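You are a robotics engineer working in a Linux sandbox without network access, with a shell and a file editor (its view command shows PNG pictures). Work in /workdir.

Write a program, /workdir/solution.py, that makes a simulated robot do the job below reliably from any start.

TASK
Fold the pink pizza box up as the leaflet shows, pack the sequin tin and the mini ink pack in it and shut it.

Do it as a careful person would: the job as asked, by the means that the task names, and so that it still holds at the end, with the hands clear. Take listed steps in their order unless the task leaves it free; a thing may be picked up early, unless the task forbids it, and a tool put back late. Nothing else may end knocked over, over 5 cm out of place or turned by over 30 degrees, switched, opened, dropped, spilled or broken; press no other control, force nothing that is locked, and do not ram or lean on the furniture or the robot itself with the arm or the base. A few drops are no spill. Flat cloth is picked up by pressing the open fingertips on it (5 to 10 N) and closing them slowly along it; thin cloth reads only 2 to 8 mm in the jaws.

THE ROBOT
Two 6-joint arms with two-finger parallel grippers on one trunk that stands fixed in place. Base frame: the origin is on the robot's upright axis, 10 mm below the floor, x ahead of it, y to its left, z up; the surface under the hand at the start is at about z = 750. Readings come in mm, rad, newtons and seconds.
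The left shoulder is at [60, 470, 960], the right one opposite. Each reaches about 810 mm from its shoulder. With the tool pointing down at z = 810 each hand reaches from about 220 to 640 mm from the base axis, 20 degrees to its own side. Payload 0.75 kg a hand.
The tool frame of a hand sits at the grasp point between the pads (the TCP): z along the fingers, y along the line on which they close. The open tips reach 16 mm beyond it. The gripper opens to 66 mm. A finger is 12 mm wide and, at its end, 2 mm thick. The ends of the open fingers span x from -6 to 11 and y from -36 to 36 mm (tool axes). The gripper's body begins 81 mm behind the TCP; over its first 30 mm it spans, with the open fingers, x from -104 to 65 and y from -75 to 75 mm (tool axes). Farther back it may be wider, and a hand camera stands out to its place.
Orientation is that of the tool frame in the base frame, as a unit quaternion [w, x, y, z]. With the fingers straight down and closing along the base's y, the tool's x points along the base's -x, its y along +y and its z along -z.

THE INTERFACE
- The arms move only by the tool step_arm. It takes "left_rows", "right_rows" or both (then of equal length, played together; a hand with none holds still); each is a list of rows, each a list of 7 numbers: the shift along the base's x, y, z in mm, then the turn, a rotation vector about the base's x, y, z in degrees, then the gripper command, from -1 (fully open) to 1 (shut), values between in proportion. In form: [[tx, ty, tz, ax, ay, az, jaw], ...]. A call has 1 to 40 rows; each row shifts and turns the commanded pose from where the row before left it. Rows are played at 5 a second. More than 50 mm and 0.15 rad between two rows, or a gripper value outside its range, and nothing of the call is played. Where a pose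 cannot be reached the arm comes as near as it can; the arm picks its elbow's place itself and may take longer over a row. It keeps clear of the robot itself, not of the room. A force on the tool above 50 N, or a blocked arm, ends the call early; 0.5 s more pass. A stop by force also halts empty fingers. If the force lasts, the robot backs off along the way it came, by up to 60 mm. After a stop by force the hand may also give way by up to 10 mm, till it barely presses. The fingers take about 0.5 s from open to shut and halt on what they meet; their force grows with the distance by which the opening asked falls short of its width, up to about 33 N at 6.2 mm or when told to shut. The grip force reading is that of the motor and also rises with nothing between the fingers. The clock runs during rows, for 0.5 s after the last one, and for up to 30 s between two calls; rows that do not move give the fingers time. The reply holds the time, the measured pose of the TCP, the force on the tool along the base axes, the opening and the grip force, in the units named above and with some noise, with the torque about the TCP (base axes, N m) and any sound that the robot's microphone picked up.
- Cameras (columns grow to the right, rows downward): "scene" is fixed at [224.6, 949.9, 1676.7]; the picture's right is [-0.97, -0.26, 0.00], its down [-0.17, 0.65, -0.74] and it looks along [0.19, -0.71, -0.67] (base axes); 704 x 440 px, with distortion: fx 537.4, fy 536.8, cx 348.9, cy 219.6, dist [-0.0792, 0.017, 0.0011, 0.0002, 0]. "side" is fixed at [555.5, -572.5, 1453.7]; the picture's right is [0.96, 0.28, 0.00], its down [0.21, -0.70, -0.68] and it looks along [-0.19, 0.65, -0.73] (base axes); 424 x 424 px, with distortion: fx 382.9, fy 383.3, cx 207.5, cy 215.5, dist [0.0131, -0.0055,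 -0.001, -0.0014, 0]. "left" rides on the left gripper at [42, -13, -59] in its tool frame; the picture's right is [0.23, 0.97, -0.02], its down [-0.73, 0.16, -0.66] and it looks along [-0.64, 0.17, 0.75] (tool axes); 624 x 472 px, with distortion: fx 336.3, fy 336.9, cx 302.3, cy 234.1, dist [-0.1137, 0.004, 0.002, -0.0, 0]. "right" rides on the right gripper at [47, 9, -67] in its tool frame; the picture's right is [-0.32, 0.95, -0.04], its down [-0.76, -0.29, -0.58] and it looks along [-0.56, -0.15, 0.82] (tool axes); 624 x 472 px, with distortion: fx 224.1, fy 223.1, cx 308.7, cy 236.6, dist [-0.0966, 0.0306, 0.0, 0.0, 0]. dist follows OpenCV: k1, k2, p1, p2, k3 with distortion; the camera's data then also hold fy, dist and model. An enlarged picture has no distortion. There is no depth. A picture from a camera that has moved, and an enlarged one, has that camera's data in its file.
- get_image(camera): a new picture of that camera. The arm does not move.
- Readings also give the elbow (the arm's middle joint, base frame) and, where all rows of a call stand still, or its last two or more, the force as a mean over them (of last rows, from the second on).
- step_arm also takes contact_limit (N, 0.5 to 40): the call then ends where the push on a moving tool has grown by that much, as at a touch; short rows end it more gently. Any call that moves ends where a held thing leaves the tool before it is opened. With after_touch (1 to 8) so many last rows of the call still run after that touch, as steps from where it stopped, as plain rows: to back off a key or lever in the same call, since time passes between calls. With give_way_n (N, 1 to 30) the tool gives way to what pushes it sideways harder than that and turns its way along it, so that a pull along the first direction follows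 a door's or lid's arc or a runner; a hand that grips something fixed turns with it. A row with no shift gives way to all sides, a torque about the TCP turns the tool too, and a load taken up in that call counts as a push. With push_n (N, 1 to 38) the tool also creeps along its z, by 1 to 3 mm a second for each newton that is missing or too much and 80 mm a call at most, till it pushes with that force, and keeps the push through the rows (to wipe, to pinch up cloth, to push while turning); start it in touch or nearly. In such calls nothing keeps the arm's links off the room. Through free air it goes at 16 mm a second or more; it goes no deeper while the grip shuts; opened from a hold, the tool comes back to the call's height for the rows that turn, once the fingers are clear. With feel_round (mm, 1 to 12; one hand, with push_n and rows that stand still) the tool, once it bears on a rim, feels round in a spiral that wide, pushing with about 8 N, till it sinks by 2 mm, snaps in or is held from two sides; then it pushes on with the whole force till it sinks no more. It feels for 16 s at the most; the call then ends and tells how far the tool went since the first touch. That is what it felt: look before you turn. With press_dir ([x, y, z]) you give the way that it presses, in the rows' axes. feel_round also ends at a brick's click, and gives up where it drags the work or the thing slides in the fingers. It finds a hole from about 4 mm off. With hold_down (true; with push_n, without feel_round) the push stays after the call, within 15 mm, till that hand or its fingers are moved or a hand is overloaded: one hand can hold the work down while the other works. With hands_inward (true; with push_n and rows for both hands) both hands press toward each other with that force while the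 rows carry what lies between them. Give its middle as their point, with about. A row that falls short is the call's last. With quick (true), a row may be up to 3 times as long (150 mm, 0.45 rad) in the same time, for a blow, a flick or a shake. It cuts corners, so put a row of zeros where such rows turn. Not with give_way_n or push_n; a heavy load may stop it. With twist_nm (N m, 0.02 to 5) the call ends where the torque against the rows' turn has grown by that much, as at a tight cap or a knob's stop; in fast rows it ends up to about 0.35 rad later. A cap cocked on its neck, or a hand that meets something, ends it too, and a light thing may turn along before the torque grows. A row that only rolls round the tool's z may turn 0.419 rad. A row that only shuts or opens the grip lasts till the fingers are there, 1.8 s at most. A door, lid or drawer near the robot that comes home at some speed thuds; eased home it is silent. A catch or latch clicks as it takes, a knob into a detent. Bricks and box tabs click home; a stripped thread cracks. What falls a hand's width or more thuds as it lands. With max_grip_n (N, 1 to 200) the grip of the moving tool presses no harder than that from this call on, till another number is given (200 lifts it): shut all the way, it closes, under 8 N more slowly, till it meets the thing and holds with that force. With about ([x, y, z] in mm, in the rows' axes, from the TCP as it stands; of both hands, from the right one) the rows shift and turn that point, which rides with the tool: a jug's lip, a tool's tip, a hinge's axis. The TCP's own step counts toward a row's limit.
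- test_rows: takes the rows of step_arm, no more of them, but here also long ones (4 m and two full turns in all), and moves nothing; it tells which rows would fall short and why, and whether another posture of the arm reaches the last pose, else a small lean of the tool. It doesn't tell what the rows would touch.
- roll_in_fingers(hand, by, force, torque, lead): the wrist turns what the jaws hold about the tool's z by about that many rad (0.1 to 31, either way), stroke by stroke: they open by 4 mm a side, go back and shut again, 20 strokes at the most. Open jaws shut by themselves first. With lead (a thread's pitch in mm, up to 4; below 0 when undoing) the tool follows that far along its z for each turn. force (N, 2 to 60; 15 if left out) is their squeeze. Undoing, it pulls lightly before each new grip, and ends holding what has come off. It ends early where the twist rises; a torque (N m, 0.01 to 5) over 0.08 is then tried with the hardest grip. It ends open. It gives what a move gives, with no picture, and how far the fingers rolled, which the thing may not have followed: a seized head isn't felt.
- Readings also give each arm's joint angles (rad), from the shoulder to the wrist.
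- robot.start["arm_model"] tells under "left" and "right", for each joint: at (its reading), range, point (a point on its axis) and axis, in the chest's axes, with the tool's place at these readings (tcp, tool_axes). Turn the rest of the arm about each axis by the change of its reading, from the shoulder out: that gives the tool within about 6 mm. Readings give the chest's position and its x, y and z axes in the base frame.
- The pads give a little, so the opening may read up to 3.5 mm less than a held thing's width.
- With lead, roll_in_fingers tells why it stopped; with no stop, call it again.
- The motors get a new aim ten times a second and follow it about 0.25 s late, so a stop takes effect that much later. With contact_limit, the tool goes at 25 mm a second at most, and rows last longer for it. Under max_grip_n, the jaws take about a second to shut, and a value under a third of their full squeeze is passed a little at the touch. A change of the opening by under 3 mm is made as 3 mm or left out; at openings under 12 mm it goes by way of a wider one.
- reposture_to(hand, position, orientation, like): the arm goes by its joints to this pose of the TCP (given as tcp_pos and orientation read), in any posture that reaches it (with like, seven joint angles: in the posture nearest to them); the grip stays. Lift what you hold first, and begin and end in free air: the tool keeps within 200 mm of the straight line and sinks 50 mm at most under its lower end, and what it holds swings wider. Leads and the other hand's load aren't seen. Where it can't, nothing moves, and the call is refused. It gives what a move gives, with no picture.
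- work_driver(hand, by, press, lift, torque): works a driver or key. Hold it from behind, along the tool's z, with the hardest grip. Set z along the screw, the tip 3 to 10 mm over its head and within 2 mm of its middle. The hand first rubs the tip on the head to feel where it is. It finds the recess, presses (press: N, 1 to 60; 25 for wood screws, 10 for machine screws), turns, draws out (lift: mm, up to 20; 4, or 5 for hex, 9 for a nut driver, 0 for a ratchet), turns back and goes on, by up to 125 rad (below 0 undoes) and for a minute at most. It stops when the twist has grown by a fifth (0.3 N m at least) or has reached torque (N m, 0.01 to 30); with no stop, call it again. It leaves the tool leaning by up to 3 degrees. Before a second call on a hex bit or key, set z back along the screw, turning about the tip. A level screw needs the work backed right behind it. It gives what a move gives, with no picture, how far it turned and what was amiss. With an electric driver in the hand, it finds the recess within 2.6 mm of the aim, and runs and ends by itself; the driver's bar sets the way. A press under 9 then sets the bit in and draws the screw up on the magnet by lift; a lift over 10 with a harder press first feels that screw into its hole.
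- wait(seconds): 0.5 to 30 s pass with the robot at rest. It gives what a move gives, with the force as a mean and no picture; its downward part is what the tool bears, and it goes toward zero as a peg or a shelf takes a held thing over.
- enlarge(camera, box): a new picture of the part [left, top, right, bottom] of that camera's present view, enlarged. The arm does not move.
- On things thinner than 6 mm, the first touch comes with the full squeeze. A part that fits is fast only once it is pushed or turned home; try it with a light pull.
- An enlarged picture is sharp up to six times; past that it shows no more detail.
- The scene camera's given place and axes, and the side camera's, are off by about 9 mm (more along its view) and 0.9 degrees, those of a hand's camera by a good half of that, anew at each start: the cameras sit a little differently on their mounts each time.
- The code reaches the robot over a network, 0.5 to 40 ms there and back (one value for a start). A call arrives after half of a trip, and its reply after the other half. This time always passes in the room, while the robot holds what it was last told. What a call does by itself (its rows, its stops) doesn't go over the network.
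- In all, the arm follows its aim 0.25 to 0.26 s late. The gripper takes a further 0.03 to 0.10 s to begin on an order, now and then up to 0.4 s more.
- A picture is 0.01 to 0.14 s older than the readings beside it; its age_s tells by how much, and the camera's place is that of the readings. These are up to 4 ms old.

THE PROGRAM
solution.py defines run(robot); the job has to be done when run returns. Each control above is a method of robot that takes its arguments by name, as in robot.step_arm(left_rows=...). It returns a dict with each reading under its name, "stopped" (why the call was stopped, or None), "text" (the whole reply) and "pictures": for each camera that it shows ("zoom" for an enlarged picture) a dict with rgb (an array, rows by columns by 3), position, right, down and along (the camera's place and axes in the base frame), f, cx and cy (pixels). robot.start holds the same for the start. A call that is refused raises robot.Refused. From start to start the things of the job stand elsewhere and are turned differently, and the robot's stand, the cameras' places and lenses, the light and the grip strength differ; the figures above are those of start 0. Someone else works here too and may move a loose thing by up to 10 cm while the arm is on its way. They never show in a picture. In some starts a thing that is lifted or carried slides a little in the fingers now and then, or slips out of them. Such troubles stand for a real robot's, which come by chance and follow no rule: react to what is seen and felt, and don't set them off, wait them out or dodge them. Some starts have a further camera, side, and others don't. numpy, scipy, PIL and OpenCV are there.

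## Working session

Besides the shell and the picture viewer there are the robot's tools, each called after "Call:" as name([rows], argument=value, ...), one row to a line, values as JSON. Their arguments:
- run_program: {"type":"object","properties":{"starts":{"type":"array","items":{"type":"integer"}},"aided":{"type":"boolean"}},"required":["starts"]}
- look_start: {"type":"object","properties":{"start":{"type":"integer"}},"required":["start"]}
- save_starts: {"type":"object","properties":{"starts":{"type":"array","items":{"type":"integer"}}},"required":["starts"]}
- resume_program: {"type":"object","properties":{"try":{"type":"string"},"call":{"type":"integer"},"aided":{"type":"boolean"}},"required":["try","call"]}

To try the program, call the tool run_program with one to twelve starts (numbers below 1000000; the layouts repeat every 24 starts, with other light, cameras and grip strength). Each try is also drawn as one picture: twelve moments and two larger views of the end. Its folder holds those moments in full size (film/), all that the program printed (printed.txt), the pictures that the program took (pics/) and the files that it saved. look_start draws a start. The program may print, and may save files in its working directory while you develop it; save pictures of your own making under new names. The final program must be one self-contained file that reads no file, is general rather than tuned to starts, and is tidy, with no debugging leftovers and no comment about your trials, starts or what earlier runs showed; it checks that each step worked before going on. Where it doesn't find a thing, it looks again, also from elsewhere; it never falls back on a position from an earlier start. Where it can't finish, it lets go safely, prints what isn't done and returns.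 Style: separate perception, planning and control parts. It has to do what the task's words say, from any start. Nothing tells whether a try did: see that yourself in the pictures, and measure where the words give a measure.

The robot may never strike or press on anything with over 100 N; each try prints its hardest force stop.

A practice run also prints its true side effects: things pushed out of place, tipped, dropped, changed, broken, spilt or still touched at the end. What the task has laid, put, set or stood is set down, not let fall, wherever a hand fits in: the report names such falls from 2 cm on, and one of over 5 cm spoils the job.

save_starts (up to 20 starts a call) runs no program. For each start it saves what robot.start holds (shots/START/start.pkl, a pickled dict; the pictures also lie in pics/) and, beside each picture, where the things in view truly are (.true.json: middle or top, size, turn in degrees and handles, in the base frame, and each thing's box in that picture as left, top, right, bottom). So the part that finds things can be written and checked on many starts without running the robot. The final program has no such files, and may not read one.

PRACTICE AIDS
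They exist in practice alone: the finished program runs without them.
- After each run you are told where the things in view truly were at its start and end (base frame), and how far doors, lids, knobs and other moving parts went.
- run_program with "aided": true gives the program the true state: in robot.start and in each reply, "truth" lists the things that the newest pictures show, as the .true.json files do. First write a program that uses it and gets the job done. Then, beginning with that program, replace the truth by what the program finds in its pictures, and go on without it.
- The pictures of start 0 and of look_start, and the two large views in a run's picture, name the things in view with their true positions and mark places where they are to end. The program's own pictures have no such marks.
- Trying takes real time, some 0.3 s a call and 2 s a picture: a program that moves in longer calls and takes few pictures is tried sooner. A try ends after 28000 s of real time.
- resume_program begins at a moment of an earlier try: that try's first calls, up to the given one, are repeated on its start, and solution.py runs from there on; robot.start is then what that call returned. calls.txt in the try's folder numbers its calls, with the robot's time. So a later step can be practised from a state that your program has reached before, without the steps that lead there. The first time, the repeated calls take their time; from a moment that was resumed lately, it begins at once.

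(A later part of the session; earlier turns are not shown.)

View /workdir/dev/a.png

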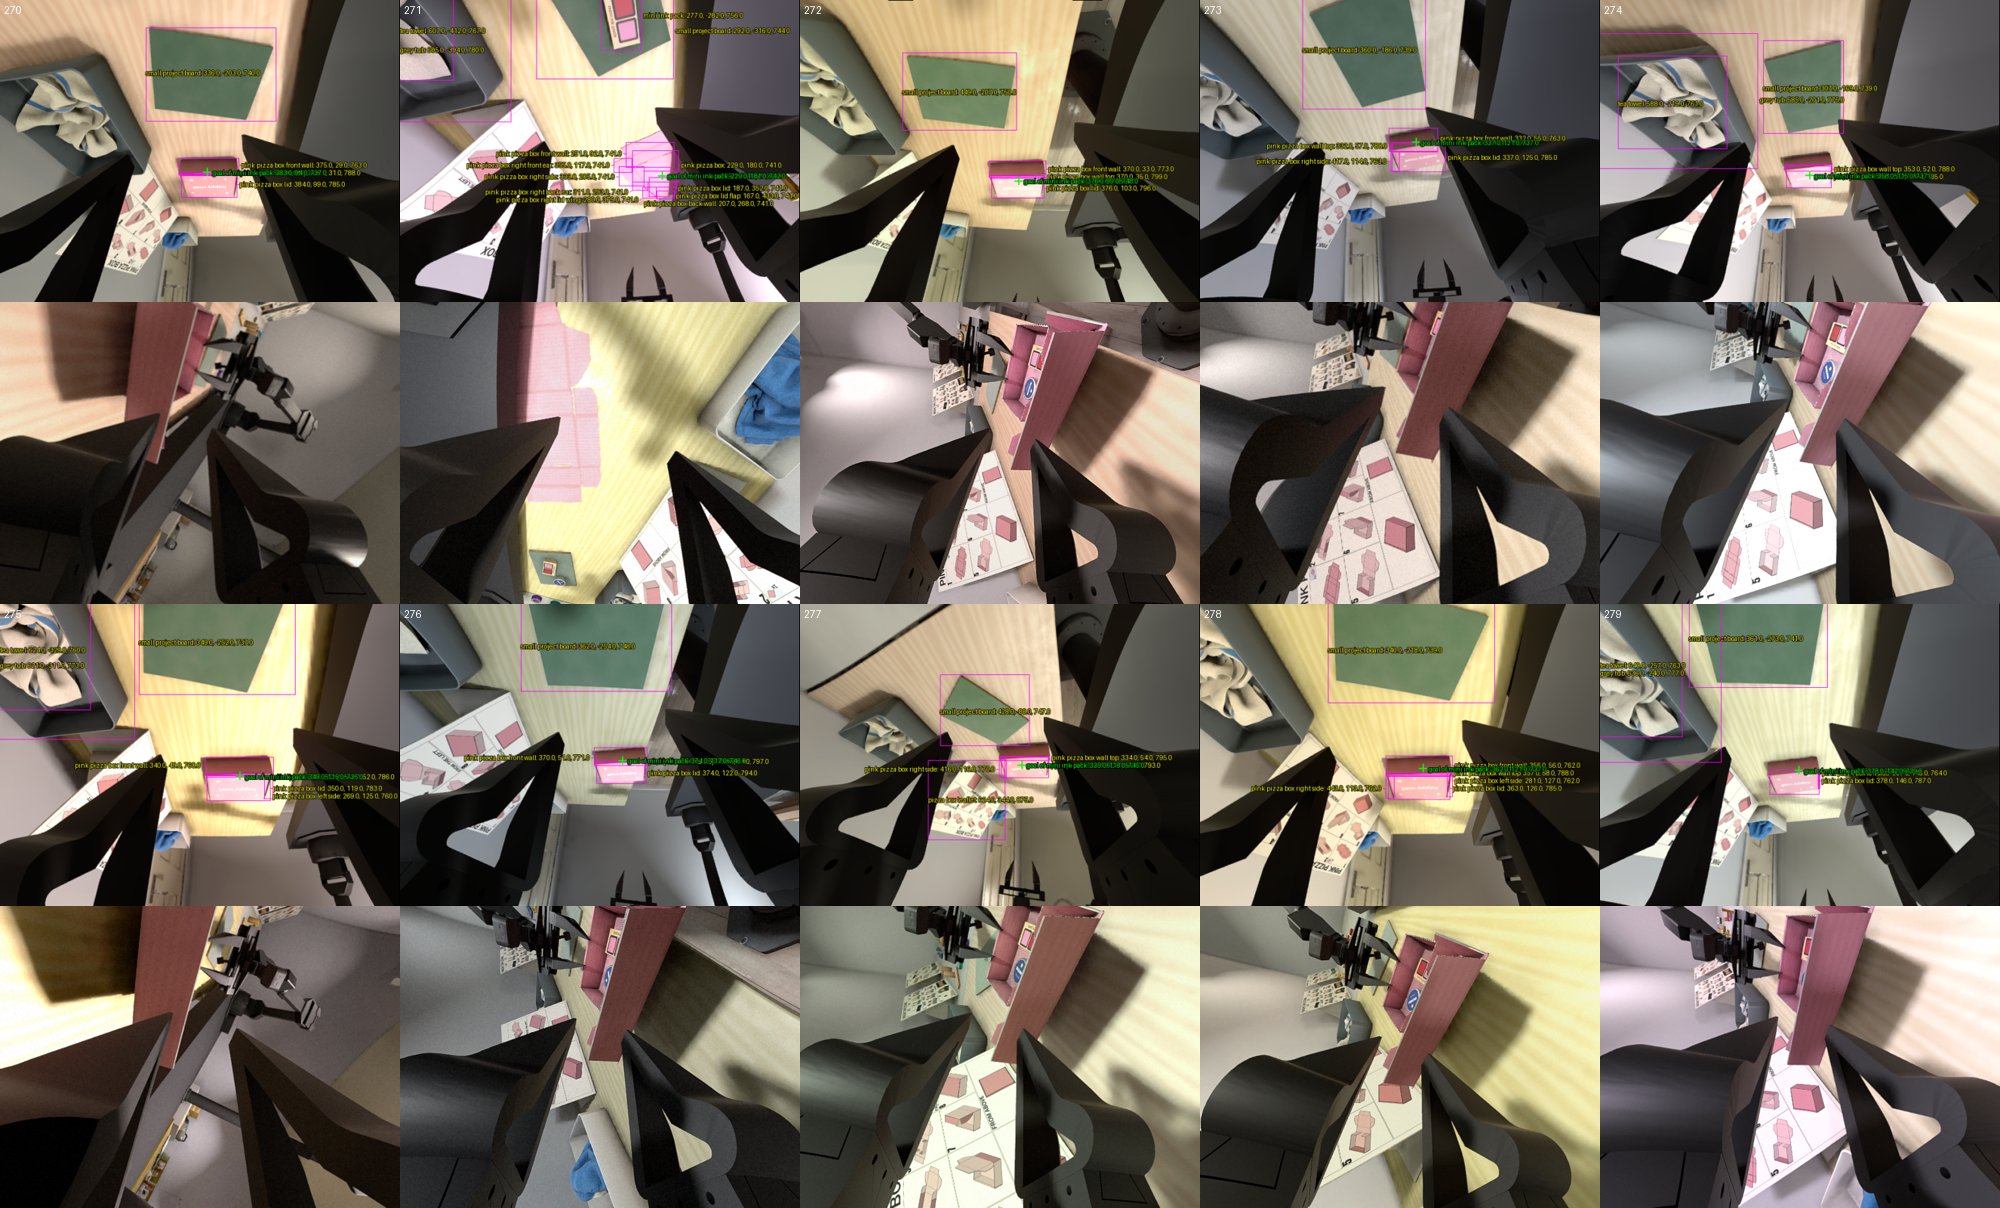

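```bash
cd /workdir; grep -n "def \|^class " src/d_planning.py src/e_job.py | head -150; sed -n '/^PRYING_STANCE/,/^def plan_fork/p' src/d_planning.py | head -120
```

```text
src/d_planning.py:29:def viewpoint(arm, seat, target, turned, height):
src/d_planning.py:44:class Springback:
src/d_planning.py:49:    def __init__(self):
src/d_planning.py:52:    def rest(self, peak):
src/d_planning.py:55:    def peak(self, rest):
src/d_planning.py:58:    def learn(self, peak, rest):
src/d_planning.py:63:class Straddle:
src/d_planning.py:66:    def __init__(self, box, name, flip, along=0):
src/d_planning.py:71:    def at(self, x, z, tilt=0, beside=0, skew=0):
src/d_planning.py:80:def plan_prying(hand, angle, start_tilt, foot, push=24, squeeze=4.8, inward=2, tilt=42):
src/d_planning.py:85:    def way(x, z, tilt, width, jaw=None, push=0, **pace):
src/d_planning.py:98:class Fork:
src/d_planning.py:101:    def __init__(self, hand, angle, lean):
src/d_planning.py:115:    def holding(self, angle, tilt, width=0, out=0):
src/d_planning.py:120:def plan_wall_fold(hand, angle, lean, peak, rest):
src/d_planning.py:127:def plan_raising(box, flip, peak=65, lean=-35, end_lean=-38):
src/d_planning.py:132:    def way(front, slope):
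src/d_planning.py:141:def on_edge(box, name, point, depth, skew=0, flip=1):
src/d_planning.py:150:def plan_taking(T, depth, gap=26, grip=SHUT):
src/d_planning.py:154:def plan_leaving(T, depth, gap=26):
src/d_planning.py:158:def slide_between(box, goal, steps=8):
src/d_planning.py:165:def plan_carry(box, goal, side, skew, flip, lift=5):
src/d_planning.py:174:def plan_drag(box, goal, y, turned, push=14):
src/d_planning.py:182:def plans_to_shove(spot, heading, distance, gap, push=8):
src/d_planning.py:191:def shoves(box, centre, spread, hands):
src/d_planning.py:210:def standing_walls(box):
src/d_planning.py:214:def plans_to_move(box, goal, slips):
src/d_planning.py:223:def plan_pressing(box, x, y, turned, gap, push):
src/d_planning.py:229:def plan_ear(box, name, peak, rest, flip):
src/d_planning.py:235:    def holding(angle):
src/d_planning.py:243:def plan_rolling(box, skew):
src/d_planning.py:253:    def way(x, z, lean, width, **more):
src/d_planning.py:256:    def on_flap(angle, wall=90, behind=behind, speed=4):
src/d_planning.py:273:def plan_latching(box, aside=0):
src/d_planning.py:275:    def over(y, z):
src/d_planning.py:282:def plan_righting(box, skew, flip, depth=24):
src/d_planning.py:290:def plan_steadying(box, side, y, skew, flip, angle=90.5, push=6, depth=26):
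src/d_planning.py:299:def tipped(box, angle):
src/d_planning.py:305:def plan_tipping(box, yaw, peak=90, depth=30):
src/d_planning.py:311:    def holding(angle, slid, lead=0):
src/d_planning.py:322:def plan_pinning(box, lean=55, push=16):
src/d_planning.py:330:def plan_wing(box, side, peak, rest, flip, skew=70, depth=18):
src/d_planning.py:334:    def holding(angle):
src/d_planning.py:343:def plan_flap(box, peak, rest, flip, low=15, depth=24):
src/d_planning.py:347:    def holding(angle, share):
src/d_planning.py:357:def tray_walls(box):
src/d_planning.py:362:def lies_in(thing, box):
src/d_planning.py:367:def plan_setting_down(box, size, x, yaw, lean):
src/d_planning.py:374:def plan_fetching(thing, box, high, spin, rise):
src/d_planning.py:387:def is_tucked(box):
src/d_planning.py:392:def plan_closing(box, flip):
src/d_planning.py:403:    def way(wall, lid, lever=52, lean=None, off=TOP):
src/d_planning.py:421:def plan_tucking(box, bend=111, lever=30):
src/d_planning.py:426:    def way(lid, flap, off=0):
src/d_planning.py:439:def straddles(box, name):
src/d_planning.py:443:def board_step(board, box):
src/d_planning.py:455:def prying_step(box, name, stance=PRYING_STANCE):
src/d_planning.py:459:def wall_step(box, name, angle, peak, rest):
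src/d_planning.py:465:def wall_peak(angle, card):
src/d_planning.py:469:def side_wall_steps(box, name, card):
src/d_planning.py:482:def holding_step(box):
src/d_planning.py:487:def ear_step(box, name, peak, rest):
src/d_planning.py:491:def raising_steps(box):
src/d_planning.py:496:def rolling_steps(box):
src/d_planning.py:502:def tipping_step(box):
src/d_planning.py:506:def pinning_step(box, lean=55):
src/d_planning.py:510:def wing_step(box, side, peak, rest):
src/d_planning.py:514:def flap_step(box, peak, rest):
src/d_planning.py:518:def setting_step(box, size, x, leans=SETTING_LEANS):
src/d_planning.py:523:def closing_steps(box):
src/d_planning.py:527:def displaced(plan, motion, wider=0):
src/d_planning.py:532:def remoteness(places, x, y, yaw):
src/d_planning.py:536:class Workspace:
src/d_planning.py:541:    def __init__(self, arms, table):
src/d_planning.py:546:    def move_packed(self, motion):
src/d_planning.py:551:    def free(self, points, blocks=None):
src/d_planning.py:556:    def under_board(self, box):
src/d_planning.py:559:    def hand_margins(self, hand, plan, motions=np.eye(4)[None], blocks=None):
src/d_planning.py:576:    def box_margins(self, box, motions):
src/d_planning.py:581:        def moved(points):
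src/d_planning.py:590:    def choose(self, hand, plans, blocks=None):
src/d_planning.py:600:    def margins(self, box, steps, motions, floor=-25):
src/d_planning.py:608:    def rate_places(self, box, steps, shoved=False):
src/d_planning.py:625:    def direct_moves(self, box, steps, now):
src/d_planning.py:634:    def helpful_shoves(self, box, steps, now):
src/d_planning.py:639:        def prospect(b, margin):
src/d_planning.py:654:    def plan_room(self, box, steps, enough):
src/d_planning.py:673:    def rate_packing(self, item, box):
src/d_planning.py:689:    def can_pack(self, box):
src/d_planning.py:692:    def plan_packing(self, item, box):
src/e_job.py:20:class Job:
src/e_job.py:21:    def __init__(self, robot):
src/e_job.py:30:    def go_look(self, hand, target, turned, height):
src/e_job.py:35:    def survey(self):
src/e_job.py:64:    def find_items(self, items, near):
src/e_job.py:77:    def look(self):
src/e_job.py:94:    def sight(self, hand):
src/e_job.py:104:    def wall_is_latched(self):
src/e_job.py:118:    def flap_is_inside(self):
src/e_job.py:130:    def clear_height(self):
src/e_job.py:133:    def make_room(self, steps_for):
src/e_job.py:152:    def choose(self, step):
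src/e_job.py:158:    def begin(self, step):
src/e_job.py:167:    def withdraw(self, hand):
src/e_job.py:171:    def recover(self):
src/e_job.py:180:    def until(self, done, action, failure, tries=4):
src/e_job.py:198:    def crease(self, step, name, rest):
src/e_job.py:207:    def crease_pinned(self, steps_for, name, rest):
src/e_job.py:216:    def pry(self, name):
src/e_job.py:246:    def fold_side_walls(self):
src/e_job.py:247:        def merit(name):
src/e_job.py:256:    def fold_side_wall(self, name):
src/e_job.py:259:        def fold(_):
src/e_job.py:274:    def fold_ears(self):
src/e_job.py:280:    def fold_ear(self, name):
src/e_job.py:283:        def fold(attempt):
src/e_job.py:293:        def done(attempt):
src/e_job.py:300:    def raise_front_wall(self):
src/e_job.py:301:        def lift(_):
src/e_job.py:313:    def roll_inner_wall(self):
src/e_job.py:317:        def roll(_):
src/e_job.py:349:    def latch(self, drift):
src/e_job.py:370:    def fold_back_wall(self):
src/e_job.py:371:        def fold(_):
src/e_job.py:377:        def done(attempt):
src/e_job.py:385:    def square_ear(self, name):
src/e_job.py:387:        def fold(attempt):
src/e_job.py:393:    def fold_lid(self):
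src/e_job.py:397:        def fold_flap(_):
src/e_job.py:402:    def fold_wing(self, side):
src/e_job.py:405:        def fold(attempt):
src/e_job.py:411:    def pack(self, item):
src/e_job.py:414:        def put_in(_):
src/e_job.py:439:        def done(_):
src/e_job.py:446:    def bring_within_reach(self):
src/e_job.py:454:    def look_closely(self, item):
src/e_job.py:467:    def holds(self, item):
src/e_job.py:470:    def shut(self):
src/e_job.py:473:        def close(attempt):
src/e_job.py:489:    def swing_lid_in(self, tucking, closing):
src/e_job.py:503:    def tuck_flap(self, lower, push, guide, back):
src/e_job.py:521:def run(robot):
PRYING_STANCE = -2.4, -1
AJAR = np.linspace(57, 76, 8)
SLOTS = {TIN: 29, INK_PACK: -35}
SETTING_LEANS = 0, 10, 16, 22, 28, 33
FREE_EDGES = [*product(('inner wall', 'lid flap'), (1, 2, 3)),
              *((side + part, edge) for side in SIDES
                for part, edge in ((' side', 2), (' front ear', 3), (' back ear', 1), (' lid wing', 6)))]
SURVEY = {LEFT: [(-150, 35, -150, 330), (180, 0, 0, 220), (-90, 0, 0, 180), (-90, 20, 180, 110),
                 (-90, 25, -90, 130), (-90, 20, 0, 110), (0, 0, 0, 170), (90, 0, 0, 130), (90, 25, 90, 170)],
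          RIGHT: [(150, 35, 150, 330), (170, 15, -120, 220), (90, 20, 180, 130), (90, 30, -90, 140),
                  (90, 15, 0, 130), (60, 0, 0, 220), (-10, 15, -120, 180), (45, 22, -135, 200), (115, 27, -75, 220)]}
SURVEY_ROUNDS = [((380, 170), 0), ((380, 300), 12), ((380, 20), 6), ((300, 200), 0)]
SURVEY_FIELD = (230, 20), (500, 330)
BOX_SEARCH = [(-95, 12, -80, 270), (-150, 30, -150, 330), (0, 0, 0, 260)]
ITEM_SEARCH = [(-40, 15, -120, 160, 150), (120, 8, -140, 170, 150), (150, 35, 150, 330, 600), (30, 0, 0, 280, 600)]
PARKED = {LEFT: shift(330, 480, 1020) @ attitude(-45), RIGHT: shift(330, -260, 990) @ attitude(90, 15, -105)}


def viewpoint(arm, seat, target, turned, height):
    """A pose of this attitude, `height` over the target, from which the hand's camera sees it."""
    camera = turned @ seat
    place = target - camera[:3, 3] + camera[:3, 2] * (height + camera[2, 3]) / camera[2, 2]
    place[:2] = np.clip(place[:2], (290, -430), (450, 600))
    outward = (place - SHOULDER[arm.hand]) * [1, 1, 0]
    place += unit(outward) * max(0, 330 - np.linalg.norm(outward))
    for _ in range(50):
        q = arm.solve(shift(*place) @ turned)
        if q is not None and q[2] > 0.7:
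            break
        place -= 10 * unit(outward)
    return shift(*place) @ turned


class Springback:
    """A crease keeps a share of its bend beyond the first few degrees. The share is learnt from the folds made."""

    ELASTIC = 10

    def __init__(self):
        self.share = 0.64

    def rest(self, peak):
        return self.share * (peak - self.ELASTIC)

    def peak(self, rest):
        return self.ELASTIC + rest / self.share

    def learn(self, peak, rest):
        if 0.45 * peak < rest < 0.9 * peak:
            self.share += 0.7 * (rest / (peak - self.ELASTIC) - self.share)


class Straddle:
    """Poses of a hand whose jaws close across a crease, one finger inside it and one outside."""

    def __init__(self, box, name, flip, along=0):
        outline = apply(PANELS[name].unhinge, PANELS[name].corners)
        self.length, self.flip, self.ground = outline[:, 0].max(), flip, box['z']
        self.hinge = box.hinge(name) @ shift(y=outline[outline[:, 0] > self.length - 1, 1].mean() + along)

    def at(self, x, z, tilt=0, beside=0, skew=0):
        """The point `beside` the hand's middle (outward) is at x, z.

        The wrist tilts inward by `tilt` and leans along the crease by `skew`.
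        """
        return (self.hinge @ shift(x, 0, z) @ turn(Y, -tilt) @ shift(x=-beside)
                @ turn(X, skew) @ attitude(-90 * self.flip))


def plan_prying(hand, angle, start_tilt, foot, push=24, squeeze=4.8, inward=2, tilt=42):
    """One fingertip holds the card down, `foot` beyond a flap's crease; the other lifts the flap by its edge."""
    held = hand.length * cos(angle) - foot
    gap = held + 4

    def way(x, z, tilt, width, jaw=None, push=0, **pace):
        return Way(hand.at(x, z, tilt, -width / 2), jaw, push, -hand.flip * width / 2, **pace)

    touch, press = ([way(foot, TOP, start_tilt, gap, push=force, speed=3) for force in forces]
                    for forces in ((0, 7, 7), (push, push)))
    pinch = [way(foot - inward, TOP, start_tilt, held, held - squeeze, push)] * 4
    lift = [way(foot - inward, TOP + 3 * sin(t), t, held, push=push - max(0, t - 15) / 6)
            for t in (*np.arange(start_tilt, 0.1, 0.3), 0.5, 1.4, 3, *np.linspace(5, tilt, 16))]
    leave = [way(foot - 2, 6, tilt, held), way(foot - 3, 8, tilt, held, gap + 6),
             way(foot - 3, 10, 0.6 * tilt, gap, spin=4), way(foot - 3, 14, 0.45 * tilt, gap, speed=4)]
    return [way(foot, 7, start_tilt, gap, gap)], touch, press + pinch, lift, leave, [way(foot, 50, 0, gap, speed=12)]


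class Fork:
    """The jaws close on the two faces of a half-raised flap, which turns it in line with the fingers."""

    def __init__(self, hand, angle, lean):
        self.hand = hand
        height = hand.at(hand.length * cos(angle), hand.length * sin(angle))[2, 3] - hand.ground
        self.depth = depth = min(24, (height - 1) / cos(lean))
        touch = depth * np.tan(np.radians(90 + lean - angle)) + CARD
        gap = min(OPEN, touch + 24)
        self.ready = [Way(self.holding(angle, lean, gap, 8) @ shift(z=-depth - 8), gap)]
        self.ways = [Way(self.holding(angle, lean, gap, 8), speed=6)]
        for width in np.arange(gap - 3.3, 12, -3.3):
            slack = max(0, width - touch)
            turned = 90 + lean - np.degrees(np.arctan2(width - slack - CARD, depth))
            self.ways += [Way(self.holding(turned, lean, width, 8 * slack / (gap - touch)), width, speed=8)]
        self.ways += [Way(self.holding(90 + lean, lean), SHUT, speed=8)] * 3

    def holding(self, angle, tilt, width=0, out=0):
        edge = self.hand.length * np.array([cos(angle), sin(angle)]) + (out, 0)
        return self.hand.at(*edge, tilt, width / 2) @ shift(z=self.depth)


def plan_wall_fold(hand, angle, lean, peak, rest):
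    fork = Fork(hand, angle, lean)
    bend = [Way(shift(z=1) @ fork.holding(a, a - 90)) for a in np.linspace(90 + lean, peak, 14)]
    back = [Way(shift(z=1) @ fork.holding(a, a - 90)) for a in np.linspace(peak, rest, 11)]
    return fork.ready, fork.ways + bend, back + plan_leaving(back[-1].T, fork.depth)


def plan_raising(box, flip, peak=65, lean=-35, end_lean=-38):
    """Takes the front flap by its end and draws the front wall up by it."""
    fork = Fork(Straddle(box, 'inner wall', flip), box['inner wall'], lean)
    held = inv(box.but({'inner wall': 90 + lean}).placed['inner wall']) @ fork.ways[-1].T
```

```bash
cd /workdir; cat dev/qlib.py; cat runs/095_start271/dev.txt | cut -c1-220 | head -70
```

```text
def at_state(run, state, call):
    global RESUME
    RESUME = (run, state); job, _ = load(); TAP.n0 = call; job.rig.reply = TAP.start
    for h in SHOULDER: job.rig.anchor(h)
    TAP.get_image(camera='scene'); job.box = truth_mapped(job); job.look(); job.space.slips = 4
    return job
def tips(job, name):
    H = inv(job.box.hinge(name)); T = H @ job.rig.where(LEFT); w = job.rig.width(LEFT)
    p = sorted((apply(T, s * w / 2 * Y) for s in (1, -1)), key=lambda p: p[0])
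    F = H[:3, :3] @ job.rig.reply['left_force']
    return 'in %s out %s w%.1f/%.0f F %s %.1f B%s' % (f1(p[0]), f1(p[1][[0, 2]]), w, job.rig.squeeze(LEFT), f0(F), TAP.T[name]['now'], f0(TAP.T['pink pizza box']['centre'][:2]))
def traced_pry(job, name, stance=(-2.4, -1), **k):
    rig, outward = job.rig, job.box.hinge(name)[:3, 0]
    touch, *parts = job.begin((LEFT, [plan_prying(h, job.box[name], *stance, **k) for h in straddles(job.box, name)]))
    print('--', stance, k); print('air  ', tips(job, name))
    rig.move(LEFT, *touch); miss = rig.miss(LEFT) * [1, 1, 0]; print('touch', tips(job, name))
    pinch, lift, leave, away = displaced(parts, shift(*miss), -miss @ outward)
    rig.move(LEFT, *pinch[:2]); print('press', tips(job, name))
    rig.move(LEFT, *pinch[2:]); print('pinch', tips(job, name), 'jaw %.1f' % pinch[-1].jaw)
    for i in range(0, 14, 2):
        rig.move(LEFT, *lift[i:i + 2]); print('  %2d ' % i, tips(job, name))
        if rig.squeeze(LEFT) < 1: break
    rig.move(LEFT, Way(shift(z=6) @ rig.target(LEFT))); rig.move(LEFT, Way(shift(z=3) @ rig.target(LEFT), 62), *away)
    job.expected[name] = job.box[name]; job.look()
def trial(job, name, tag, tilt0=-2.4, foot=-1, push=24, squeeze=4.8, inward=2, slow=1, regrip=None, late=0, first=False):
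    rig, outward = job.rig, job.box.hinge(name)[:3, 0]
    def plan(hand):
        held = hand.length - foot; gap = held + 4
        def way(x, z, tilt, width, jaw=None, push=0, **pace): return Way(hand.at(x, z, tilt, -width / 2), jaw, push, -hand.flip * width / 2, **pace)
        touch, press = ([way(foot, TOP, tilt0, gap, push=f, speed=3) for f in fs] for fs in ((0, 7, 7), (push, push)))
        if first: press += [way(foot, TOP, tilt0, gap, held - squeeze, push)] * 3
        pinch = [way(foot - inward, TOP, tilt0, held, held - squeeze, push)] * 4
        ts = [*np.repeat(np.arange(tilt0, 0.1, 0.3), slow), 0.5, 1.4, 3, 5, 7.5, 10]
        if regrip: ts = sorted(ts + [regrip] * 4)
        lift = [way(foot - inward - late * min(1, (t - tilt0) / 3), TOP + 3 * sin(t), t, held, held - squeeze - 3.3 if regrip and t >= regrip else None, push) for t in ts]
        back = [way(foot - inward - late, TOP, t, held, push=push) for t in (7, 4, 2, 0, -1.5)]
        return [way(foot, 7, tilt0, gap, gap)], touch, press + pinch, lift, back + [way(foot - 2, 5, 0, held)] * 2 + [way(foot, 12, 0, gap, gap)] * 2
    touch, *parts = job.begin((LEFT, [plan(h) for h in straddles(job.box, name)]))
    rig.move(LEFT, *touch); miss = rig.miss(LEFT) * [1, 1, 0]
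    pinch, lift, back = displaced(parts, shift(*miss), -miss @ outward)
    pos = lambda: np.array(TAP.T['pink pizza box']['centre']) @ outward
    b0, a0 = pos(), TAP.T[name]['now']; rig.move(LEFT, *pinch); s = 'w%.1f/%.0f e%.0f B%.0f' % (rig.width(LEFT), rig.squeeze(LEFT), rig.miss(LEFT) @ outward, pos() - b0)
    rig.move(LEFT, *lift); print(tag, s, '> w%.1f/%.0f e%.0f B%.0f' % (rig.width(LEFT), rig.squeeze(LEFT), rig.miss(LEFT) @ outward, pos() - b0), 'A %.0f>%.0f' % (a0, TAP.T[name]['now']))
    rig.move(LEFT, *back); job.box = truth_mapped(job).but({name: 0})
def trials(robot, variants, rounds, name='right side'):
    job = Job(robot); job.survey(); job.space.slips = 1; save((job, 1), 'survey')
    for r in range(rounds):
        for tag, k in variants.items():
            try:
                job.make_room(lambda box: [(LEFT, [plan_prying(h, 0, -2.4, -1, tilt=10) for h in straddles(box, name)])])
                trial(job, name, tag, **k)
            except Trouble as e: print(tag, e); job.recover(); job.box = truth_mapped(job)
72  item ST [0.26, 0.88, -0.19, 0.88] err 5.5 -0.3 1.9 w-1.4 in box -22 -407 25
72  item MIP [0.73, 0.74, 0.26, 0.66] err 4.2 -1.1 1.5 w0.1 in box -68 -330 24
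[73 survey]
  move to 366 93 -3 shove m-99
85  look q0.94 1s B 369 95 -4  | err  
base w51.6/4 e2 B-3 > w49.3/0 e-1 B-5 A -0>0
FAULT 103 stopped in row 33 (left hand): the held thing left the tool; the commanded pose is now the
slow w50.2/6 e2 B0 > w48.1/0 e-2 B-3 A -0>0
regrip w53.4/4 e2 B-3 > w47.3/0 e0 B-5 A -0>0
push w51.0/8 e2 B0 > w47.3/0 e-2 B-4 A -0>0
FAULT 134 stopped in row 8 (left hand): the held thing left the tool; the commanded pose is now the 
inward w48.1/0 e5 B-3 > w47.3/0 e1 B-4 A -0>0
late w51.6/8 e1 B0 > w47.8/0 e-1 B-5 A -0>0
big w51.9/6 e4 B-2 > w49.0/0 e-0 B-3 A -0>0
first w49.6/4 e2 B-1 > w47.6/0 e-0 B-2 A -0>0
base w49.9/3 e2 B-2 > w47.8/0 e0 B-3 A -0>0
slow w49.9/4 e2 B-2 > w47.6/0 e-0 B-4 A -0>0
regrip w51.6/4 e2 B-1 > w45.8/0 e-2 B-3 A -0>0
push w51.0/6 e3 B-1 > w50.5/5 e-0 B-3 A -0>12
inward w49.6/3 e3 B-3 > w47.6/0 e0 B-5 A -0>0
late w50.2/7 e0 B-1 > w47.0/0 e-0 B-4 A -0>0
big w49.0/4 e2 B-4 > w47.0/0 e0 B-4 A 0>0
first w49.9/3 e2 B-1 > w47.8/0 e-1 B-3 A -0>0
base w50.8/8 e1 B0 > w47.3/0 e-1 B-3 A -0>0
slow w51.6/6 e3 B-1 > w48.4/0 e-0 B-3 A -0>0
FAULT 277 stopped in row 19 (left hand): the held thing left the tool; the commanded pose is now the
regrip w52.8/5 e2 B-3 > w46.7/0 e-1 B-5 A -0>0
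FAULT 289 stopped in row 15 (left hand): the held thing left the tool; the commanded pose is now the
push w50.2/10 e2 B0 > w46.1/0 e-1 B-2 A -0>0
inward w51.0/6 e4 B-2 > w48.4/0 e1 B-4 A -0>0
late w51.0/6 e1 B0 > w47.8/0 e1 B-3 A -0>0
big w49.9/3 e3 B-3 > w47.6/0 e1 B-3 A -0>0
first w51.0/8 e2 B0 > w47.6/0 e-0 B-2 A -0>0
base w51.3/8 e2 B0 > w48.1/0 e0 B-2 A -0>0
slow w50.2/9 e2 B0 > w46.7/0 e-0 B-2 A -0>0
regrip w53.6/7 e3 B0 > w47.6/0 e1 B-2 A -0>0
push w51.0/7 e2 B0 > w50.5/6 e1 B0 A 0>12
inward w49.0/5 e4 B-1 > w49.0/4 e3 B-2 A 1>12
late w49.9/8 e0 B0 > w46.4/0 e1 B-2 A 0>0
big w50.2/7 e3 B-2 > w47.0/0 e1 B-2 A 0>0
first w51.9/6 e4 B-1 > w49.3/0 e2 B-2 A -0>0
```

```bash
cd /workdir; sed -n 1,30p src/e_job.py; sed -n 128,312p src/e_job.py; sed -n 436,482p src/d_planning.py
```

```text
from d_planning import *
# ======================================================================================
# The job: look, plan, move, check
# ======================================================================================

SIDE_WALLS = ('right side', 'left side')
EARS = ('right front ear', 'left front ear', 'right back ear', 'left back ear')
FRONT = ('front wall', 'wall top', 'inner wall')
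LATCHED = FRONT + SIDE_WALLS + EARS[:2]
CLAMPED = {**dict.fromkeys(LATCHED, 90), 'wall top': 55, 'inner wall': 125}
SPRUNG = [{'front wall': front, 'wall top': 45, 'inner wall': 70, **dict.fromkeys(SIDE_WALLS, sides)}
          for front, sides in ((52, 82), (68, 85), (84, 88))]
TUCKED = {'back wall': 87, 'lid': 79, 'lid flap': 95}
GOOD_FIT = 0.58
HOLD_SECONDS = 12
ITEM_GRIP = 8
MOST_SETBACKS = 5


class Job:
    def __init__(self, robot):
        self.rig = Rig(robot)
        self.eyes = Eyes(robot, self.rig)
        self.card = Springback()
        self.box = self.fit = self.space = None
        self.loose, self.expected, self.stances = set(), {}, {}

    # ---- Looking ----

    def go_look(self, hand, target, turned, height):

    @property
    def clear_height(self):
        return max(self.box.top, self.box['z'] + 40) + 25 if self.box else TABLE_GUESS + 80

    def make_room(self, steps_for):
        """Moves the box, if need be, to where these steps can be done; gives the steps for it there."""
        for enough in (5, 2, -1, -4, -4, -4):
            move = self.space.plan_room(self.box, steps_for(self.box), enough)
            if not move:
                break
            goal, (hand, plans) = move
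            if self.space.under_board(self.box):
                self.rig.move(RIGHT, *self.begin(board_step(self.space.table.board, self.box))[0])
            else:
                self.withdraw(RIGHT if hand == LEFT else LEFT)
            self.rig.move(hand, *self.begin((hand, plans))[0])
            self.withdraw(RIGHT)
            start, self.expected = self.box, {key: goal[key] for key in ('x', 'y', 'yaw')}
            self.look()
            gone, meant = (np.linalg.norm(difference(start.frame, end.frame)[0]) for end in (self.box, goal))
            self.space.slips += gone < 0.3 * (meant - 8)
        return steps_for(self.box)

    def choose(self, step):
        plan, margin = self.space.choose(*step)
        if margin < -12:
            raise Trouble(f'the {step[0]} hand has no room for its work')
        return plan

    def begin(self, step):
        """Goes to the start of a step, aims by sight from there, and gives the plan's other parts."""
        hand, plan = step[0], self.choose(step)
        self.rig.hover(hand, plan[0][0].T, self.clear_height, plan[0][0].jaw)
        (start,), *parts = displaced(plan, self.sight(hand))
        self.rig.descend(hand, start.T)
        self.rig.trim(hand)
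        return parts

    def withdraw(self, hand):
        if np.linalg.norm(difference(self.rig.target(hand), PARKED[hand])[0]) > 1:
            self.rig.travel(hand, PARKED[hand], self.clear_height, OPEN)

    def recover(self):
        """After a stop: lets go and gets the hands clear."""
        for hand in SHOULDER:
            if self.rig.where(hand)[2, 3] < self.clear_height + 80:
                self.rig.let_go(hand)
            self.rig.anchor(hand)
        with suppress(Trouble):
            self.withdraw(RIGHT)

    def until(self, done, action, failure, tries=4):
        """Acts and looks until the pictures show that it has worked. Both are told the number of the attempt."""
        setbacks = 0
        for attempt in range(tries):
            if done(attempt):
                return
            try:
                action(attempt)
            except Trouble as trouble:
                setbacks += 1
                if setbacks > MOST_SETBACKS:
                    raise
                print('Trying again:', trouble)
                self.recover()
            self.look()
        if not done(tries):
            raise Trouble(failure)

    def crease(self, step, name, rest):
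        """Takes hold, bends, keeps the bend till the card has set, and lets go."""
        hand, (*bend, back) = step[0], self.begin(step)
        self.expected[name] = rest
        self.rig.move(hand, *chain(*bend))
        self.rig.wait(HOLD_SECONDS)
        show(self.rig, hand, 'crease ' + name)
        self.rig.move(hand, *back)

    def crease_pinned(self, steps_for, name, rest):
        """Makes a crease while the right hand holds the tray down."""
        pinning, folding = self.make_room(steps_for)
        pin, unpin = self.begin(pinning)
        self.rig.move(RIGHT, *pin)
        self.crease(folding, name, rest)
        self.rig.move(RIGHT, *unpin)
        self.withdraw(RIGHT)

    def pry(self, name):
        """Lifts a flap off the table.

        For a next attempt, the stance is changed so that both fingertips will bear, the inner one at the crease.
        """
        rig, outward = self.rig, self.box.hinge(name)[:3, 0]
        tilt, foot = self.stances.get(name, PRYING_STANCE)
        touch, *parts = self.begin(prying_step(self.box, name, (tilt, foot)))
        self.expected[name] = self.box[name]
        rig.move(LEFT, *touch)
        miss = rig.miss(LEFT) * [1, 1, 0]
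        pinch, lift, leave, away = displaced(parts, shift(*miss), -miss @ outward)
        rig.move(LEFT, *pinch)
        show(rig, LEFT, 'pinch %.1f,%.1f' % (tilt, foot), self.box.hinge(name))
        held_back = rig.miss(LEFT) @ outward if rig.squeeze(LEFT) < 3 else 0
        beyond_crease = Straddle(self.box, name, 1).length * cos(self.box[name]) - rig.width(LEFT)
        if rig.squeeze(LEFT) > 3:
            foot = np.clip(foot - 0.7 * (beyond_crease - 0.5), -5, 3)
        self.stances[name] = np.clip(tilt + (0.7 if held_back > 2.8 else -0.3), -3.3, -1), foot
        if held_back < 4:
            rig.move(LEFT, *lift)
            show(rig, LEFT, 'peak', self.box.hinge(name))
            if rig.squeeze(LEFT) > 1:
                self.expected[name] = self.card.rest(42)
                rig.wait(HOLD_SECONDS)
            rig.move(LEFT, *leave)
        rig.move(LEFT, *away)

    # ---- The leaflet's steps ----

    def fold_side_walls(self):
        def merit(name):
            return self.space.rate_places(self.box, side_wall_steps(self.box, name, self.card))[2].max()

        for name in sorted(SIDE_WALLS, key=merit, reverse=True):
            self.fold_side_wall(name)
        for name in SIDE_WALLS:
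            if self.box[name] < 60:
                self.fold_side_wall(name)

    def fold_side_wall(self, name):
        peaks = []

        def fold(_):
            angle = self.box[name]
            if peaks:
                self.card.learn(peaks[-1], angle)
            step = self.make_room(lambda box: side_wall_steps(box, name, self.card))[0]
            if self.box[name] < LEAST_FOR_FORK:
                return self.pry(name)
            peak = wall_peak(self.box[name], self.card)
            self.crease(step, name, self.card.rest(peak))
            peaks.append(peak)

        self.until(lambda _: peaks and self.box[name] > 87 - 5 * len(peaks) > 55, fold,
                   f'the {name} does not stay up', 18)
        self.card.learn(peaks[-1], self.box[name])

    def fold_ears(self):
        self.make_room(lambda box: [holding_step(box)] + [ear_step(box, name, 147, 88) for name in EARS])
        for name in EARS:
            self.fold_ear(name)
        self.withdraw(RIGHT)

    def fold_ear(self, name):
        peaks = []

        def fold(attempt):
            peak = min(self.card.peak(88), 150 + 3 * attempt)
            if self.box[name] > 88:
                peak = 2 * 88 - peak
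            hold, ear = self.make_room(lambda box: [holding_step(box), ear_step(box, name, peak, 88)])
            if self.rig.target(RIGHT)[2, 3] > self.box['z'] + 20:
                self.rig.move(RIGHT, *self.begin(hold)[0])
            self.crease(ear, name, 88)
            peaks.append(peak)

        def done(attempt):
            if peaks:
                self.card.learn(peaks.pop(), self.box[name])
            return abs(self.box[name] - 89) < 4 + 3 * attempt

        self.until(done, fold, f'the {name} does not stay folded')

    def raise_front_wall(self):
        def lift(_):
            if sum(self.box[name] for name in FRONT) < LEAST_FOR_FORK:
                self.make_room(lambda box: [prying_step(box, 'inner wall')])
                return self.pry('inner wall')
            hold, draw_up = self.make_room(raising_steps)
            self.rig.move(LEFT, *self.begin(hold)[0])
            self.crease(draw_up, 'front wall', self.card.rest(63))
            self.expected['inner wall'] = 7
            self.withdraw(RIGHT)

        self.until(lambda _: self.box['front wall'] > 22, lift, 'the front wall does not come up', 18)


# ---- The steps of each stage: a hand, and the plans that it may choose from, the most liked first. ----

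def straddles(box, name):
    return sorted((Straddle(box, name, flip) for flip in (1, -1)), key=lambda hand: -hand.at(0, 0)[1, 0])


def board_step(board, box):
    """The fingertips keep the board from sliding, at its far end, where they do not clamp the card under it.

    They are aimed a little above it; their push brings them down.
    """
    grid = [(x, y, 1) for x in np.linspace(-1, 1, 5) for y in np.linspace(-1, 1, 5)]
    spots = sorted(apply(board.frame, grid * np.r_[board.size / 2 - 25, 7]), key=lambda spot: spot @ box.frame[:3, 1])
    poses = (shift(*spot) @ attitude(yaw, 12, -130) for spot in spots for yaw in (90, 0))
    forces = 0, 5, 10, 15, 17, 17
    return RIGHT, [([Way(shift(z=9) @ T, 30)], [Way(T, push=force, speed=3) for force in forces]) for T in poses]


def prying_step(box, name, stance=PRYING_STANCE):
    return LEFT, [plan_prying(hand, box[name], *stance) for hand in straddles(box, name)]


def wall_step(box, name, angle, peak, rest):
    leans = {max(angle - 90, min(angle - slope, -10)) for slope in (48, 44)}
    return LEFT, [plan_wall_fold(hand, angle, lean, peak, rest)
                  for lean in sorted(leans) for hand in straddles(box, name)]


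def wall_peak(angle, card):
    return min(card.peak(88), 137) if angle > 36 else 100


def side_wall_steps(box, name, card):
    """What is left to do: prying the wall off the table, bending it upright, and bending it past that."""
    angle, steps = box[name], []
    if angle < LEAST_FOR_FORK:
        steps.append(prying_step(box, name))
        angle = card.rest(44)
    for _ in range(1 + (angle <= 36)):
        peak = wall_peak(angle, card)
        steps.append(wall_step(box, name, angle, peak, card.rest(peak)))
        angle = max(card.rest(peak), 45)
    return steps


def holding_step(box):
```

```bash
cd /workdir; cut -c1-200 runs/094_start271/dev.txt | head -70; cat src/c_control.py
```

```text
117  look q0.82 1s B 282 83 -1  | err  
-- (-2.4, -1) {}
air   in -1.6 -2.3 6.2 out 54.8 3.7 w56.5/0 F 3 -4 4 -0.0 B282 83
touch in -1.1 -1.1 -0.2 out 54.8 -2.3 w56.0/0 F -4 -0 11 -0.0 B282 83
press in -0.5 -0.2 -0.9 out 55.7 -2.7 w56.3/0 F 8 -11 24 0.0 B282 83
pinch in -0.5 0.6 -0.6 out 50.5 -2.3 w51.0/3 F 13 -13 15 0.0 B280 84 jaw 49.7
   0  in -1.0 1.1 -1.3 out 50.0 -2.6 w51.0/2 F 12 -12 16 0.4 B280 84
   2  in -1.5 0.6 -0.4 out 49.4 -1.5 w51.0/3 F 12 -13 15 0.8 B280 84
   4  in -0.7 0.8 -0.4 out 50.3 -0.6 w51.0/2 F 11 -13 15 1.6 B280 84
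   6  in -0.9 1.2 -0.7 out 50.1 -0.7 w51.0/3 F 10 -10 17 1.9 B280 84
   8  in -1.3 1.1 -0.7 out 49.7 0.0 w51.0/3 F 12 -13 14 2.8 B280 84
  10  in -1.0 0.6 -0.1 out 49.9 2.7 w51.0/2 F 12 -13 15 4.9 B280 84
  12  in -1.3 1.8 -0.5 out 49.2 6.1 w51.0/2 F 10 -12 14 9.3 B279 84
140  look q0.78 1s B 279 84 0  | err  
-- (-1.6, -1) {}
air   in -0.8 -1.3 7.5 out 56.2 5.8 w57.1/0 F 2 -3 4 0.0 B279 84
touch in -1.5 -0.5 -0.3 out 55.5 -2.0 w57.1/0 F 3 -5 7 0.0 B279 84
press in -1.3 -0.5 -0.9 out 55.5 -2.4 w56.8/0 F 7 -9 24 0.0 B279 84
pinch in 0.0 1.0 -0.9 out 50.2 -1.9 w50.2/4 F 10 -11 15 0.0 B277 85 jaw 49.2
   0  in -0.4 1.6 -1.0 out 49.8 -1.7 w50.2/5 F 11 -13 16 0.0 B277 85
   2  in -0.3 1.6 -1.1 out 49.9 -1.6 w50.2/5 F 10 -11 16 0.0 B277 85
   4  in -0.2 1.5 -0.4 out 49.4 -0.2 w49.6/2 F 10 -12 15 0.0 B277 85
   6  in -0.2 1.7 -1.0 out 47.9 0.3 w48.1/0 F 10 -14 15 0.0 B277 85
160  look q0.80 2s B 276 85 0  | err  
from a_geometry import *
# ======================================================================================
# Control
# ======================================================================================

OPEN, SHUT = 66, 0
PUSH_STEP = 8.5
JOINT_STIFFNESS = np.array([150, 210, 220, 50, 60, 20.])


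class Trouble(Exception):
    """A step could not be done as planned."""


class Way:
    """A waypoint: the hand's pose, its opening, and a downward push at `at` along the tool's y."""

    def __init__(self, T, jaw=None, push=0, at=0, speed=25, spin=6):
        self.T, self.jaw, self.push, self.at, self.speed, self.spin = T, jaw, push, at, speed, spin


class Arm:
    """Turns true poses into rows that make up for the arm's zero errors, sag and friction."""

    def __init__(self, hand):
        self.hand = hand
        self.zero_error, self.footing = np.zeros(6), np.eye(4)
        self.jaw, self.push = OPEN, 0
        self.trim, self.behind = np.zeros((2, 6))
        self.command = self.aim = self.heading = self.torque = None

    def restart(self, command, joints):
        self.command, self.aim, self.push = command, joints, 0
        self.heading, self.torque, self.trim, self.behind = np.zeros((4, 6))

    def pose_at(self, joints):
        return self.footing @ forward(self.hand, joints + self.zero_error)

    @property
    def target(self):
        return self.pose_at(self.aim)

    def joints_at(self, T):
        """The joint readings at which the hand truly has these poses."""
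        return inverse(self.hand, inv(self.footing) @ T) - self.zero_error

    def solve(self, T):
        q = self.joints_at(T)
        return q if np.all((q > JOINT_LOW) & (q < JOINT_HIGH)) else None

    def above(self, T, height):
        """The pose raised to this height, and drawn in as far as the arm's reach needs."""
        raised = shift(z=max(0, height - T[2, 3])) @ T
        inward = unit((SHOULDER[self.hand] - T[:3, 3]) * [1, 1, 0])
        poses = (shift(*inward * way) @ raised for way in range(0, 100, 5))
        return next((T for T in poses if self.solve(T) is not None), raised)

    def command_before(self, rows):
        T = self.command
        for row in rows[::-1]:
            T = pose(exp(-np.radians(row[3:6])) @ T[:3, :3], T[:3, 3] - row[:3])
        return T

    def rows_to_joints(self, q, push=0, at=0):
        T, points, axes = arm_chain(self.hand, q)
        torque = np.cross(axes, apply(T, at * Y) - points) @ (-push * Z) / 1000
        change = q - self.aim + self.behind + (torque - self.torque) / JOINT_STIFFNESS
        self.heading = np.clip(self.heading + change / np.radians(0.06), -1, 1)
        self.aim, self.torque, self.push = q, torque, push
        g = gravity_torques(self.hand, q)
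        friction = np.radians([0.18, 0.41 + 0.115 * abs(g[1] - torque[1]), 0.5, 0.17, 0.28, 0.19])
        sag = np.radians([0, 0.17 + 0.18 * g[1], 0.42, 0.8 * g[3], 0.4 * g[4] - 0.06, 0])
        lead = self.trim - sag + friction * self.heading + torque / JOINT_STIFFNESS
        command = forward(self.hand, q + lead) @ inv(TCP_TO_TIP)
        step, rotation = difference(self.command, command)
        self.command = command
        n = int(max(np.linalg.norm(step) / 49, np.linalg.norm(rotation) / 0.148)) + 1
        return [[*map(float, np.r_[step, np.degrees(rotation)] / n), float(1 - 2 * self.jaw / OPEN)]] * n

    def rows_along(self, ways):
        """Rows for straight moves through the waypoints, in which the push changes gently."""
        here, push, plan = self.target, self.push, []
        for way in ways:
            step, rotation = difference(here, way.T)
            n = int(max(np.linalg.norm(step) / way.speed, np.degrees(np.linalg.norm(rotation)) / way.spin,
                        abs(way.push - push) / PUSH_STEP)) + 1
            for t in np.arange(1, n + 1) / n:
                q = self.solve(pose(exp(rotation * t) @ here[:3, :3], here[:3, 3] + step * t))
                if q is None or np.abs(q - (plan[-1][0] if plan else self.aim)).max() > 1:
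                    raise Trouble(f'the {self.hand} arm cannot reach {np.round(way.T[:3, 3])}')
                push += np.clip(way.push - push, -PUSH_STEP, PUSH_STEP)
                plan.append((q, push, way))
            here = way.T
        rows = []
        for q, push, way in plan:
            self.jaw = self.jaw if way.jaw is None else way.jaw
            rows += self.rows_to_joints(q, push, way.at)
        return rows

    def rows_swinging(self, T):
        """Rows for a straight move in free air in which the wrist's joints turn evenly."""
        start, end, here = self.aim, self.solve(T), self.target
        if end is None:
            raise Trouble(f'the {self.hand} arm cannot reach {np.round(T[:3, 3])}')
        step = T[:3, 3] - here[:3, 3]
        n = int(max(np.linalg.norm(step) / 28, np.abs(end - start).max() / 0.12)) + 1
        rows = []
        for t in np.arange(1, n + 1) / n:
            even = start + (end - start) * t
            q = self.solve(pose(self.pose_at(even)[:3, :3], here[:3, 3] + step * t))
            rows += self.rows_to_joints(even if q is None or np.abs(q - even).max() > 0.6 else q)
        return rows


def padded(rows):
    """The hands' rows at equal length: the hand that is done first holds still."""
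    count = max(map(len, rows.values()))
    return {hand: r + [[0.] * 6 + r[-1][6:]] * (count - len(r)) for hand, r in rows.items()}


class Rig:
    """The robot's two arms."""

    def __init__(self, robot):
        self.robot, self.reply = robot, robot.start
        self.arms = {hand: Arm(hand) for hand in SHOULDER}
        self.clicks = 0
        for hand in SHOULDER:
            self.restart(hand)

    def joints(self, hand):
        return read_joints(self.reply, hand)

    def where(self, hand):
        return self.arms[hand].pose_at(self.joints(hand))

    def target(self, hand):
        return self.arms[hand].target

    def miss(self, hand):
        """How far the hand is from its target."""
        return difference(self.target(hand), self.where(hand))[0]

    def width(self, hand):
        return self.reply[hand + '_grip_width']

    def squeeze(self, hand):
        return self.reply[hand + '_grip_force']

    def adopt(self, calibration):
        for hand, arm in self.arms.items():
            arm.zero_error, arm.footing = calibration.zero_error(hand), calibration.footing(hand)

    def order(self, hand, T):
        """Gives the arm an absolute command, from which rows can be reckoned."""
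        x, y, z, w = Rotation.from_matrix(T[:3, :3]).as_quat().tolist()
        try:
            self.reply = self.robot.reposture_to(hand=hand, position=T[:3, 3].tolist(), orientation=[w, x, y, z],
                                                 like=self.reply[hand + '_joint angles'])
        except self.robot.Refused as refusal:
            self.restart(hand)
            raise Trouble(refusal)

    def restart(self, hand):
        self.arms[hand].restart(read_tcp(self.reply, hand), self.joints(hand))

    def anchor(self, hand):
        T = shift(z=15) @ read_tcp(self.reply, hand)
        with suppress(Trouble):
            self.order(hand, T)
            self.arms[hand].restart(T, self.joints(hand))

    def play(self, rows, carrying=False, **options):
        """Plays rows of one or both hands. A stop resets the commands of both; an idle hand gets its own back.

        Card that is being folded may lose touch with a finger, which stops the call. The rows then go on.
        """
        rows, done = padded(rows), 0
        while done < max(map(len, rows.values())):
            call = {hand + '_rows': r[done:done + 40] for hand, r in rows.items()}
            self.reply = self.robot.step_arm(**call, **options)
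            self.clicks += str(self.reply.get('heard')).count('click')
            fault = self.reply['stopped'] or next((key for key in self.reply if 'out of reach' in key), None)
            lost = fault and not carrying and re.search(r'row (\d+).*left the tool', fault)
            done += int(lost.group(1)) if lost else 40
            if fault: print('FAULT', TAP.n, fault[:90])
            for hand, arm in self.arms.items() if fault else ():
                if lost or hand not in rows:
                    self.order(hand, arm.command_before(rows.get(hand, [])[done:]))
                else:
                    self.restart(hand)
            if fault and not lost:
                raise Trouble(fault)

    def move(self, hand, *ways, **options):
        self.play({hand: self.arms[hand].rows_along(ways)}, **options)

    def hover(self, hand, T, height, jaw):
        """Goes up to at least this height and over to above the pose."""
        arm = self.arms[hand]
        if arm.target[2, 3] < height - 1:
            self.move(hand, Way(arm.above(arm.target, height)))
        arm.jaw = jaw
        self.play({hand: arm.rows_swinging(arm.above(T, height))})

    def descend(self, hand, T):
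        drop = self.target(hand)[2, 3] - T[2, 3]
        if drop > 0.5:
            self.move(hand, *(Way(shift(z=min(z, drop)) @ T) for z in (50, 12)), Way(T, speed=6))

    def travel(self, hand, T, height, jaw):
        self.hover(hand, T, height, jaw)
        self.descend(hand, T)

    def grip(self, hand, jaw, **options):
        self.arms[hand].jaw = jaw
        self.play({hand: [[0.] * 6 + [float(1 - 2 * jaw / OPEN)]] * 2}, **options)

    def pause(self, hand):
        self.grip(hand, self.arms[hand].jaw)

    def let_go(self, hand):
        """After a stop: opens, and backs out along the fingers and upward."""
        arm = self.arms[hand]
        with suppress(Trouble):
            self.move(hand, Way(shift(z=2) @ arm.target))
        with suppress(Trouble):
            self.grip(hand, min(OPEN, max(arm.jaw, self.width(hand) + 18)), max_grip_n=200)
        with suppress(Trouble):
            self.move(hand, Way(arm.above(arm.target @ shift(z=-40), arm.target[2, 3] + 60), speed=10))

    def wait(self, seconds):
        self.reply = self.robot.wait(seconds=seconds)

    def trim(self, hand):
        """In free air: learns by how much the joints miss their aim. A command that has gone astray is renewed."""
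        arm = self.arms[hand]
        if np.linalg.norm(self.miss(hand)) > 9:
            print('ASTRAY', TAP.n, self.miss(hand))
            self.order(hand, arm.command)
        arm.trim = np.clip(arm.trim + 0.8 * (arm.aim - self.joints(hand)), -0.01, 0.01)

    def follow(self, ways, force=6):
        """The hands pass their waypoints in step, and make up for the give of the arms up to about this force."""
        limit = force * np.array([0.6, 0.6, 0.4, 0.2, 0.2, 0.03]) / JOINT_STIFFNESS
        arms = [self.arms[hand] for hand in ways]
        for step in zip(*ways.values()):
            self.play({arm.hand: arm.rows_along([way]) for arm, way in zip(arms, step)})
            for arm in arms:
                arm.behind = arm.aim - self.joints(arm.hand)
                arm.trim = np.clip(arm.trim + 0.6 * arm.behind, -limit, limit)
        for arm in arms:
            arm.behind = np.zeros(6)

    def relax(self, *hands):
        for hand in hands:
            self.arms[hand].trim = np.zeros(6)
```

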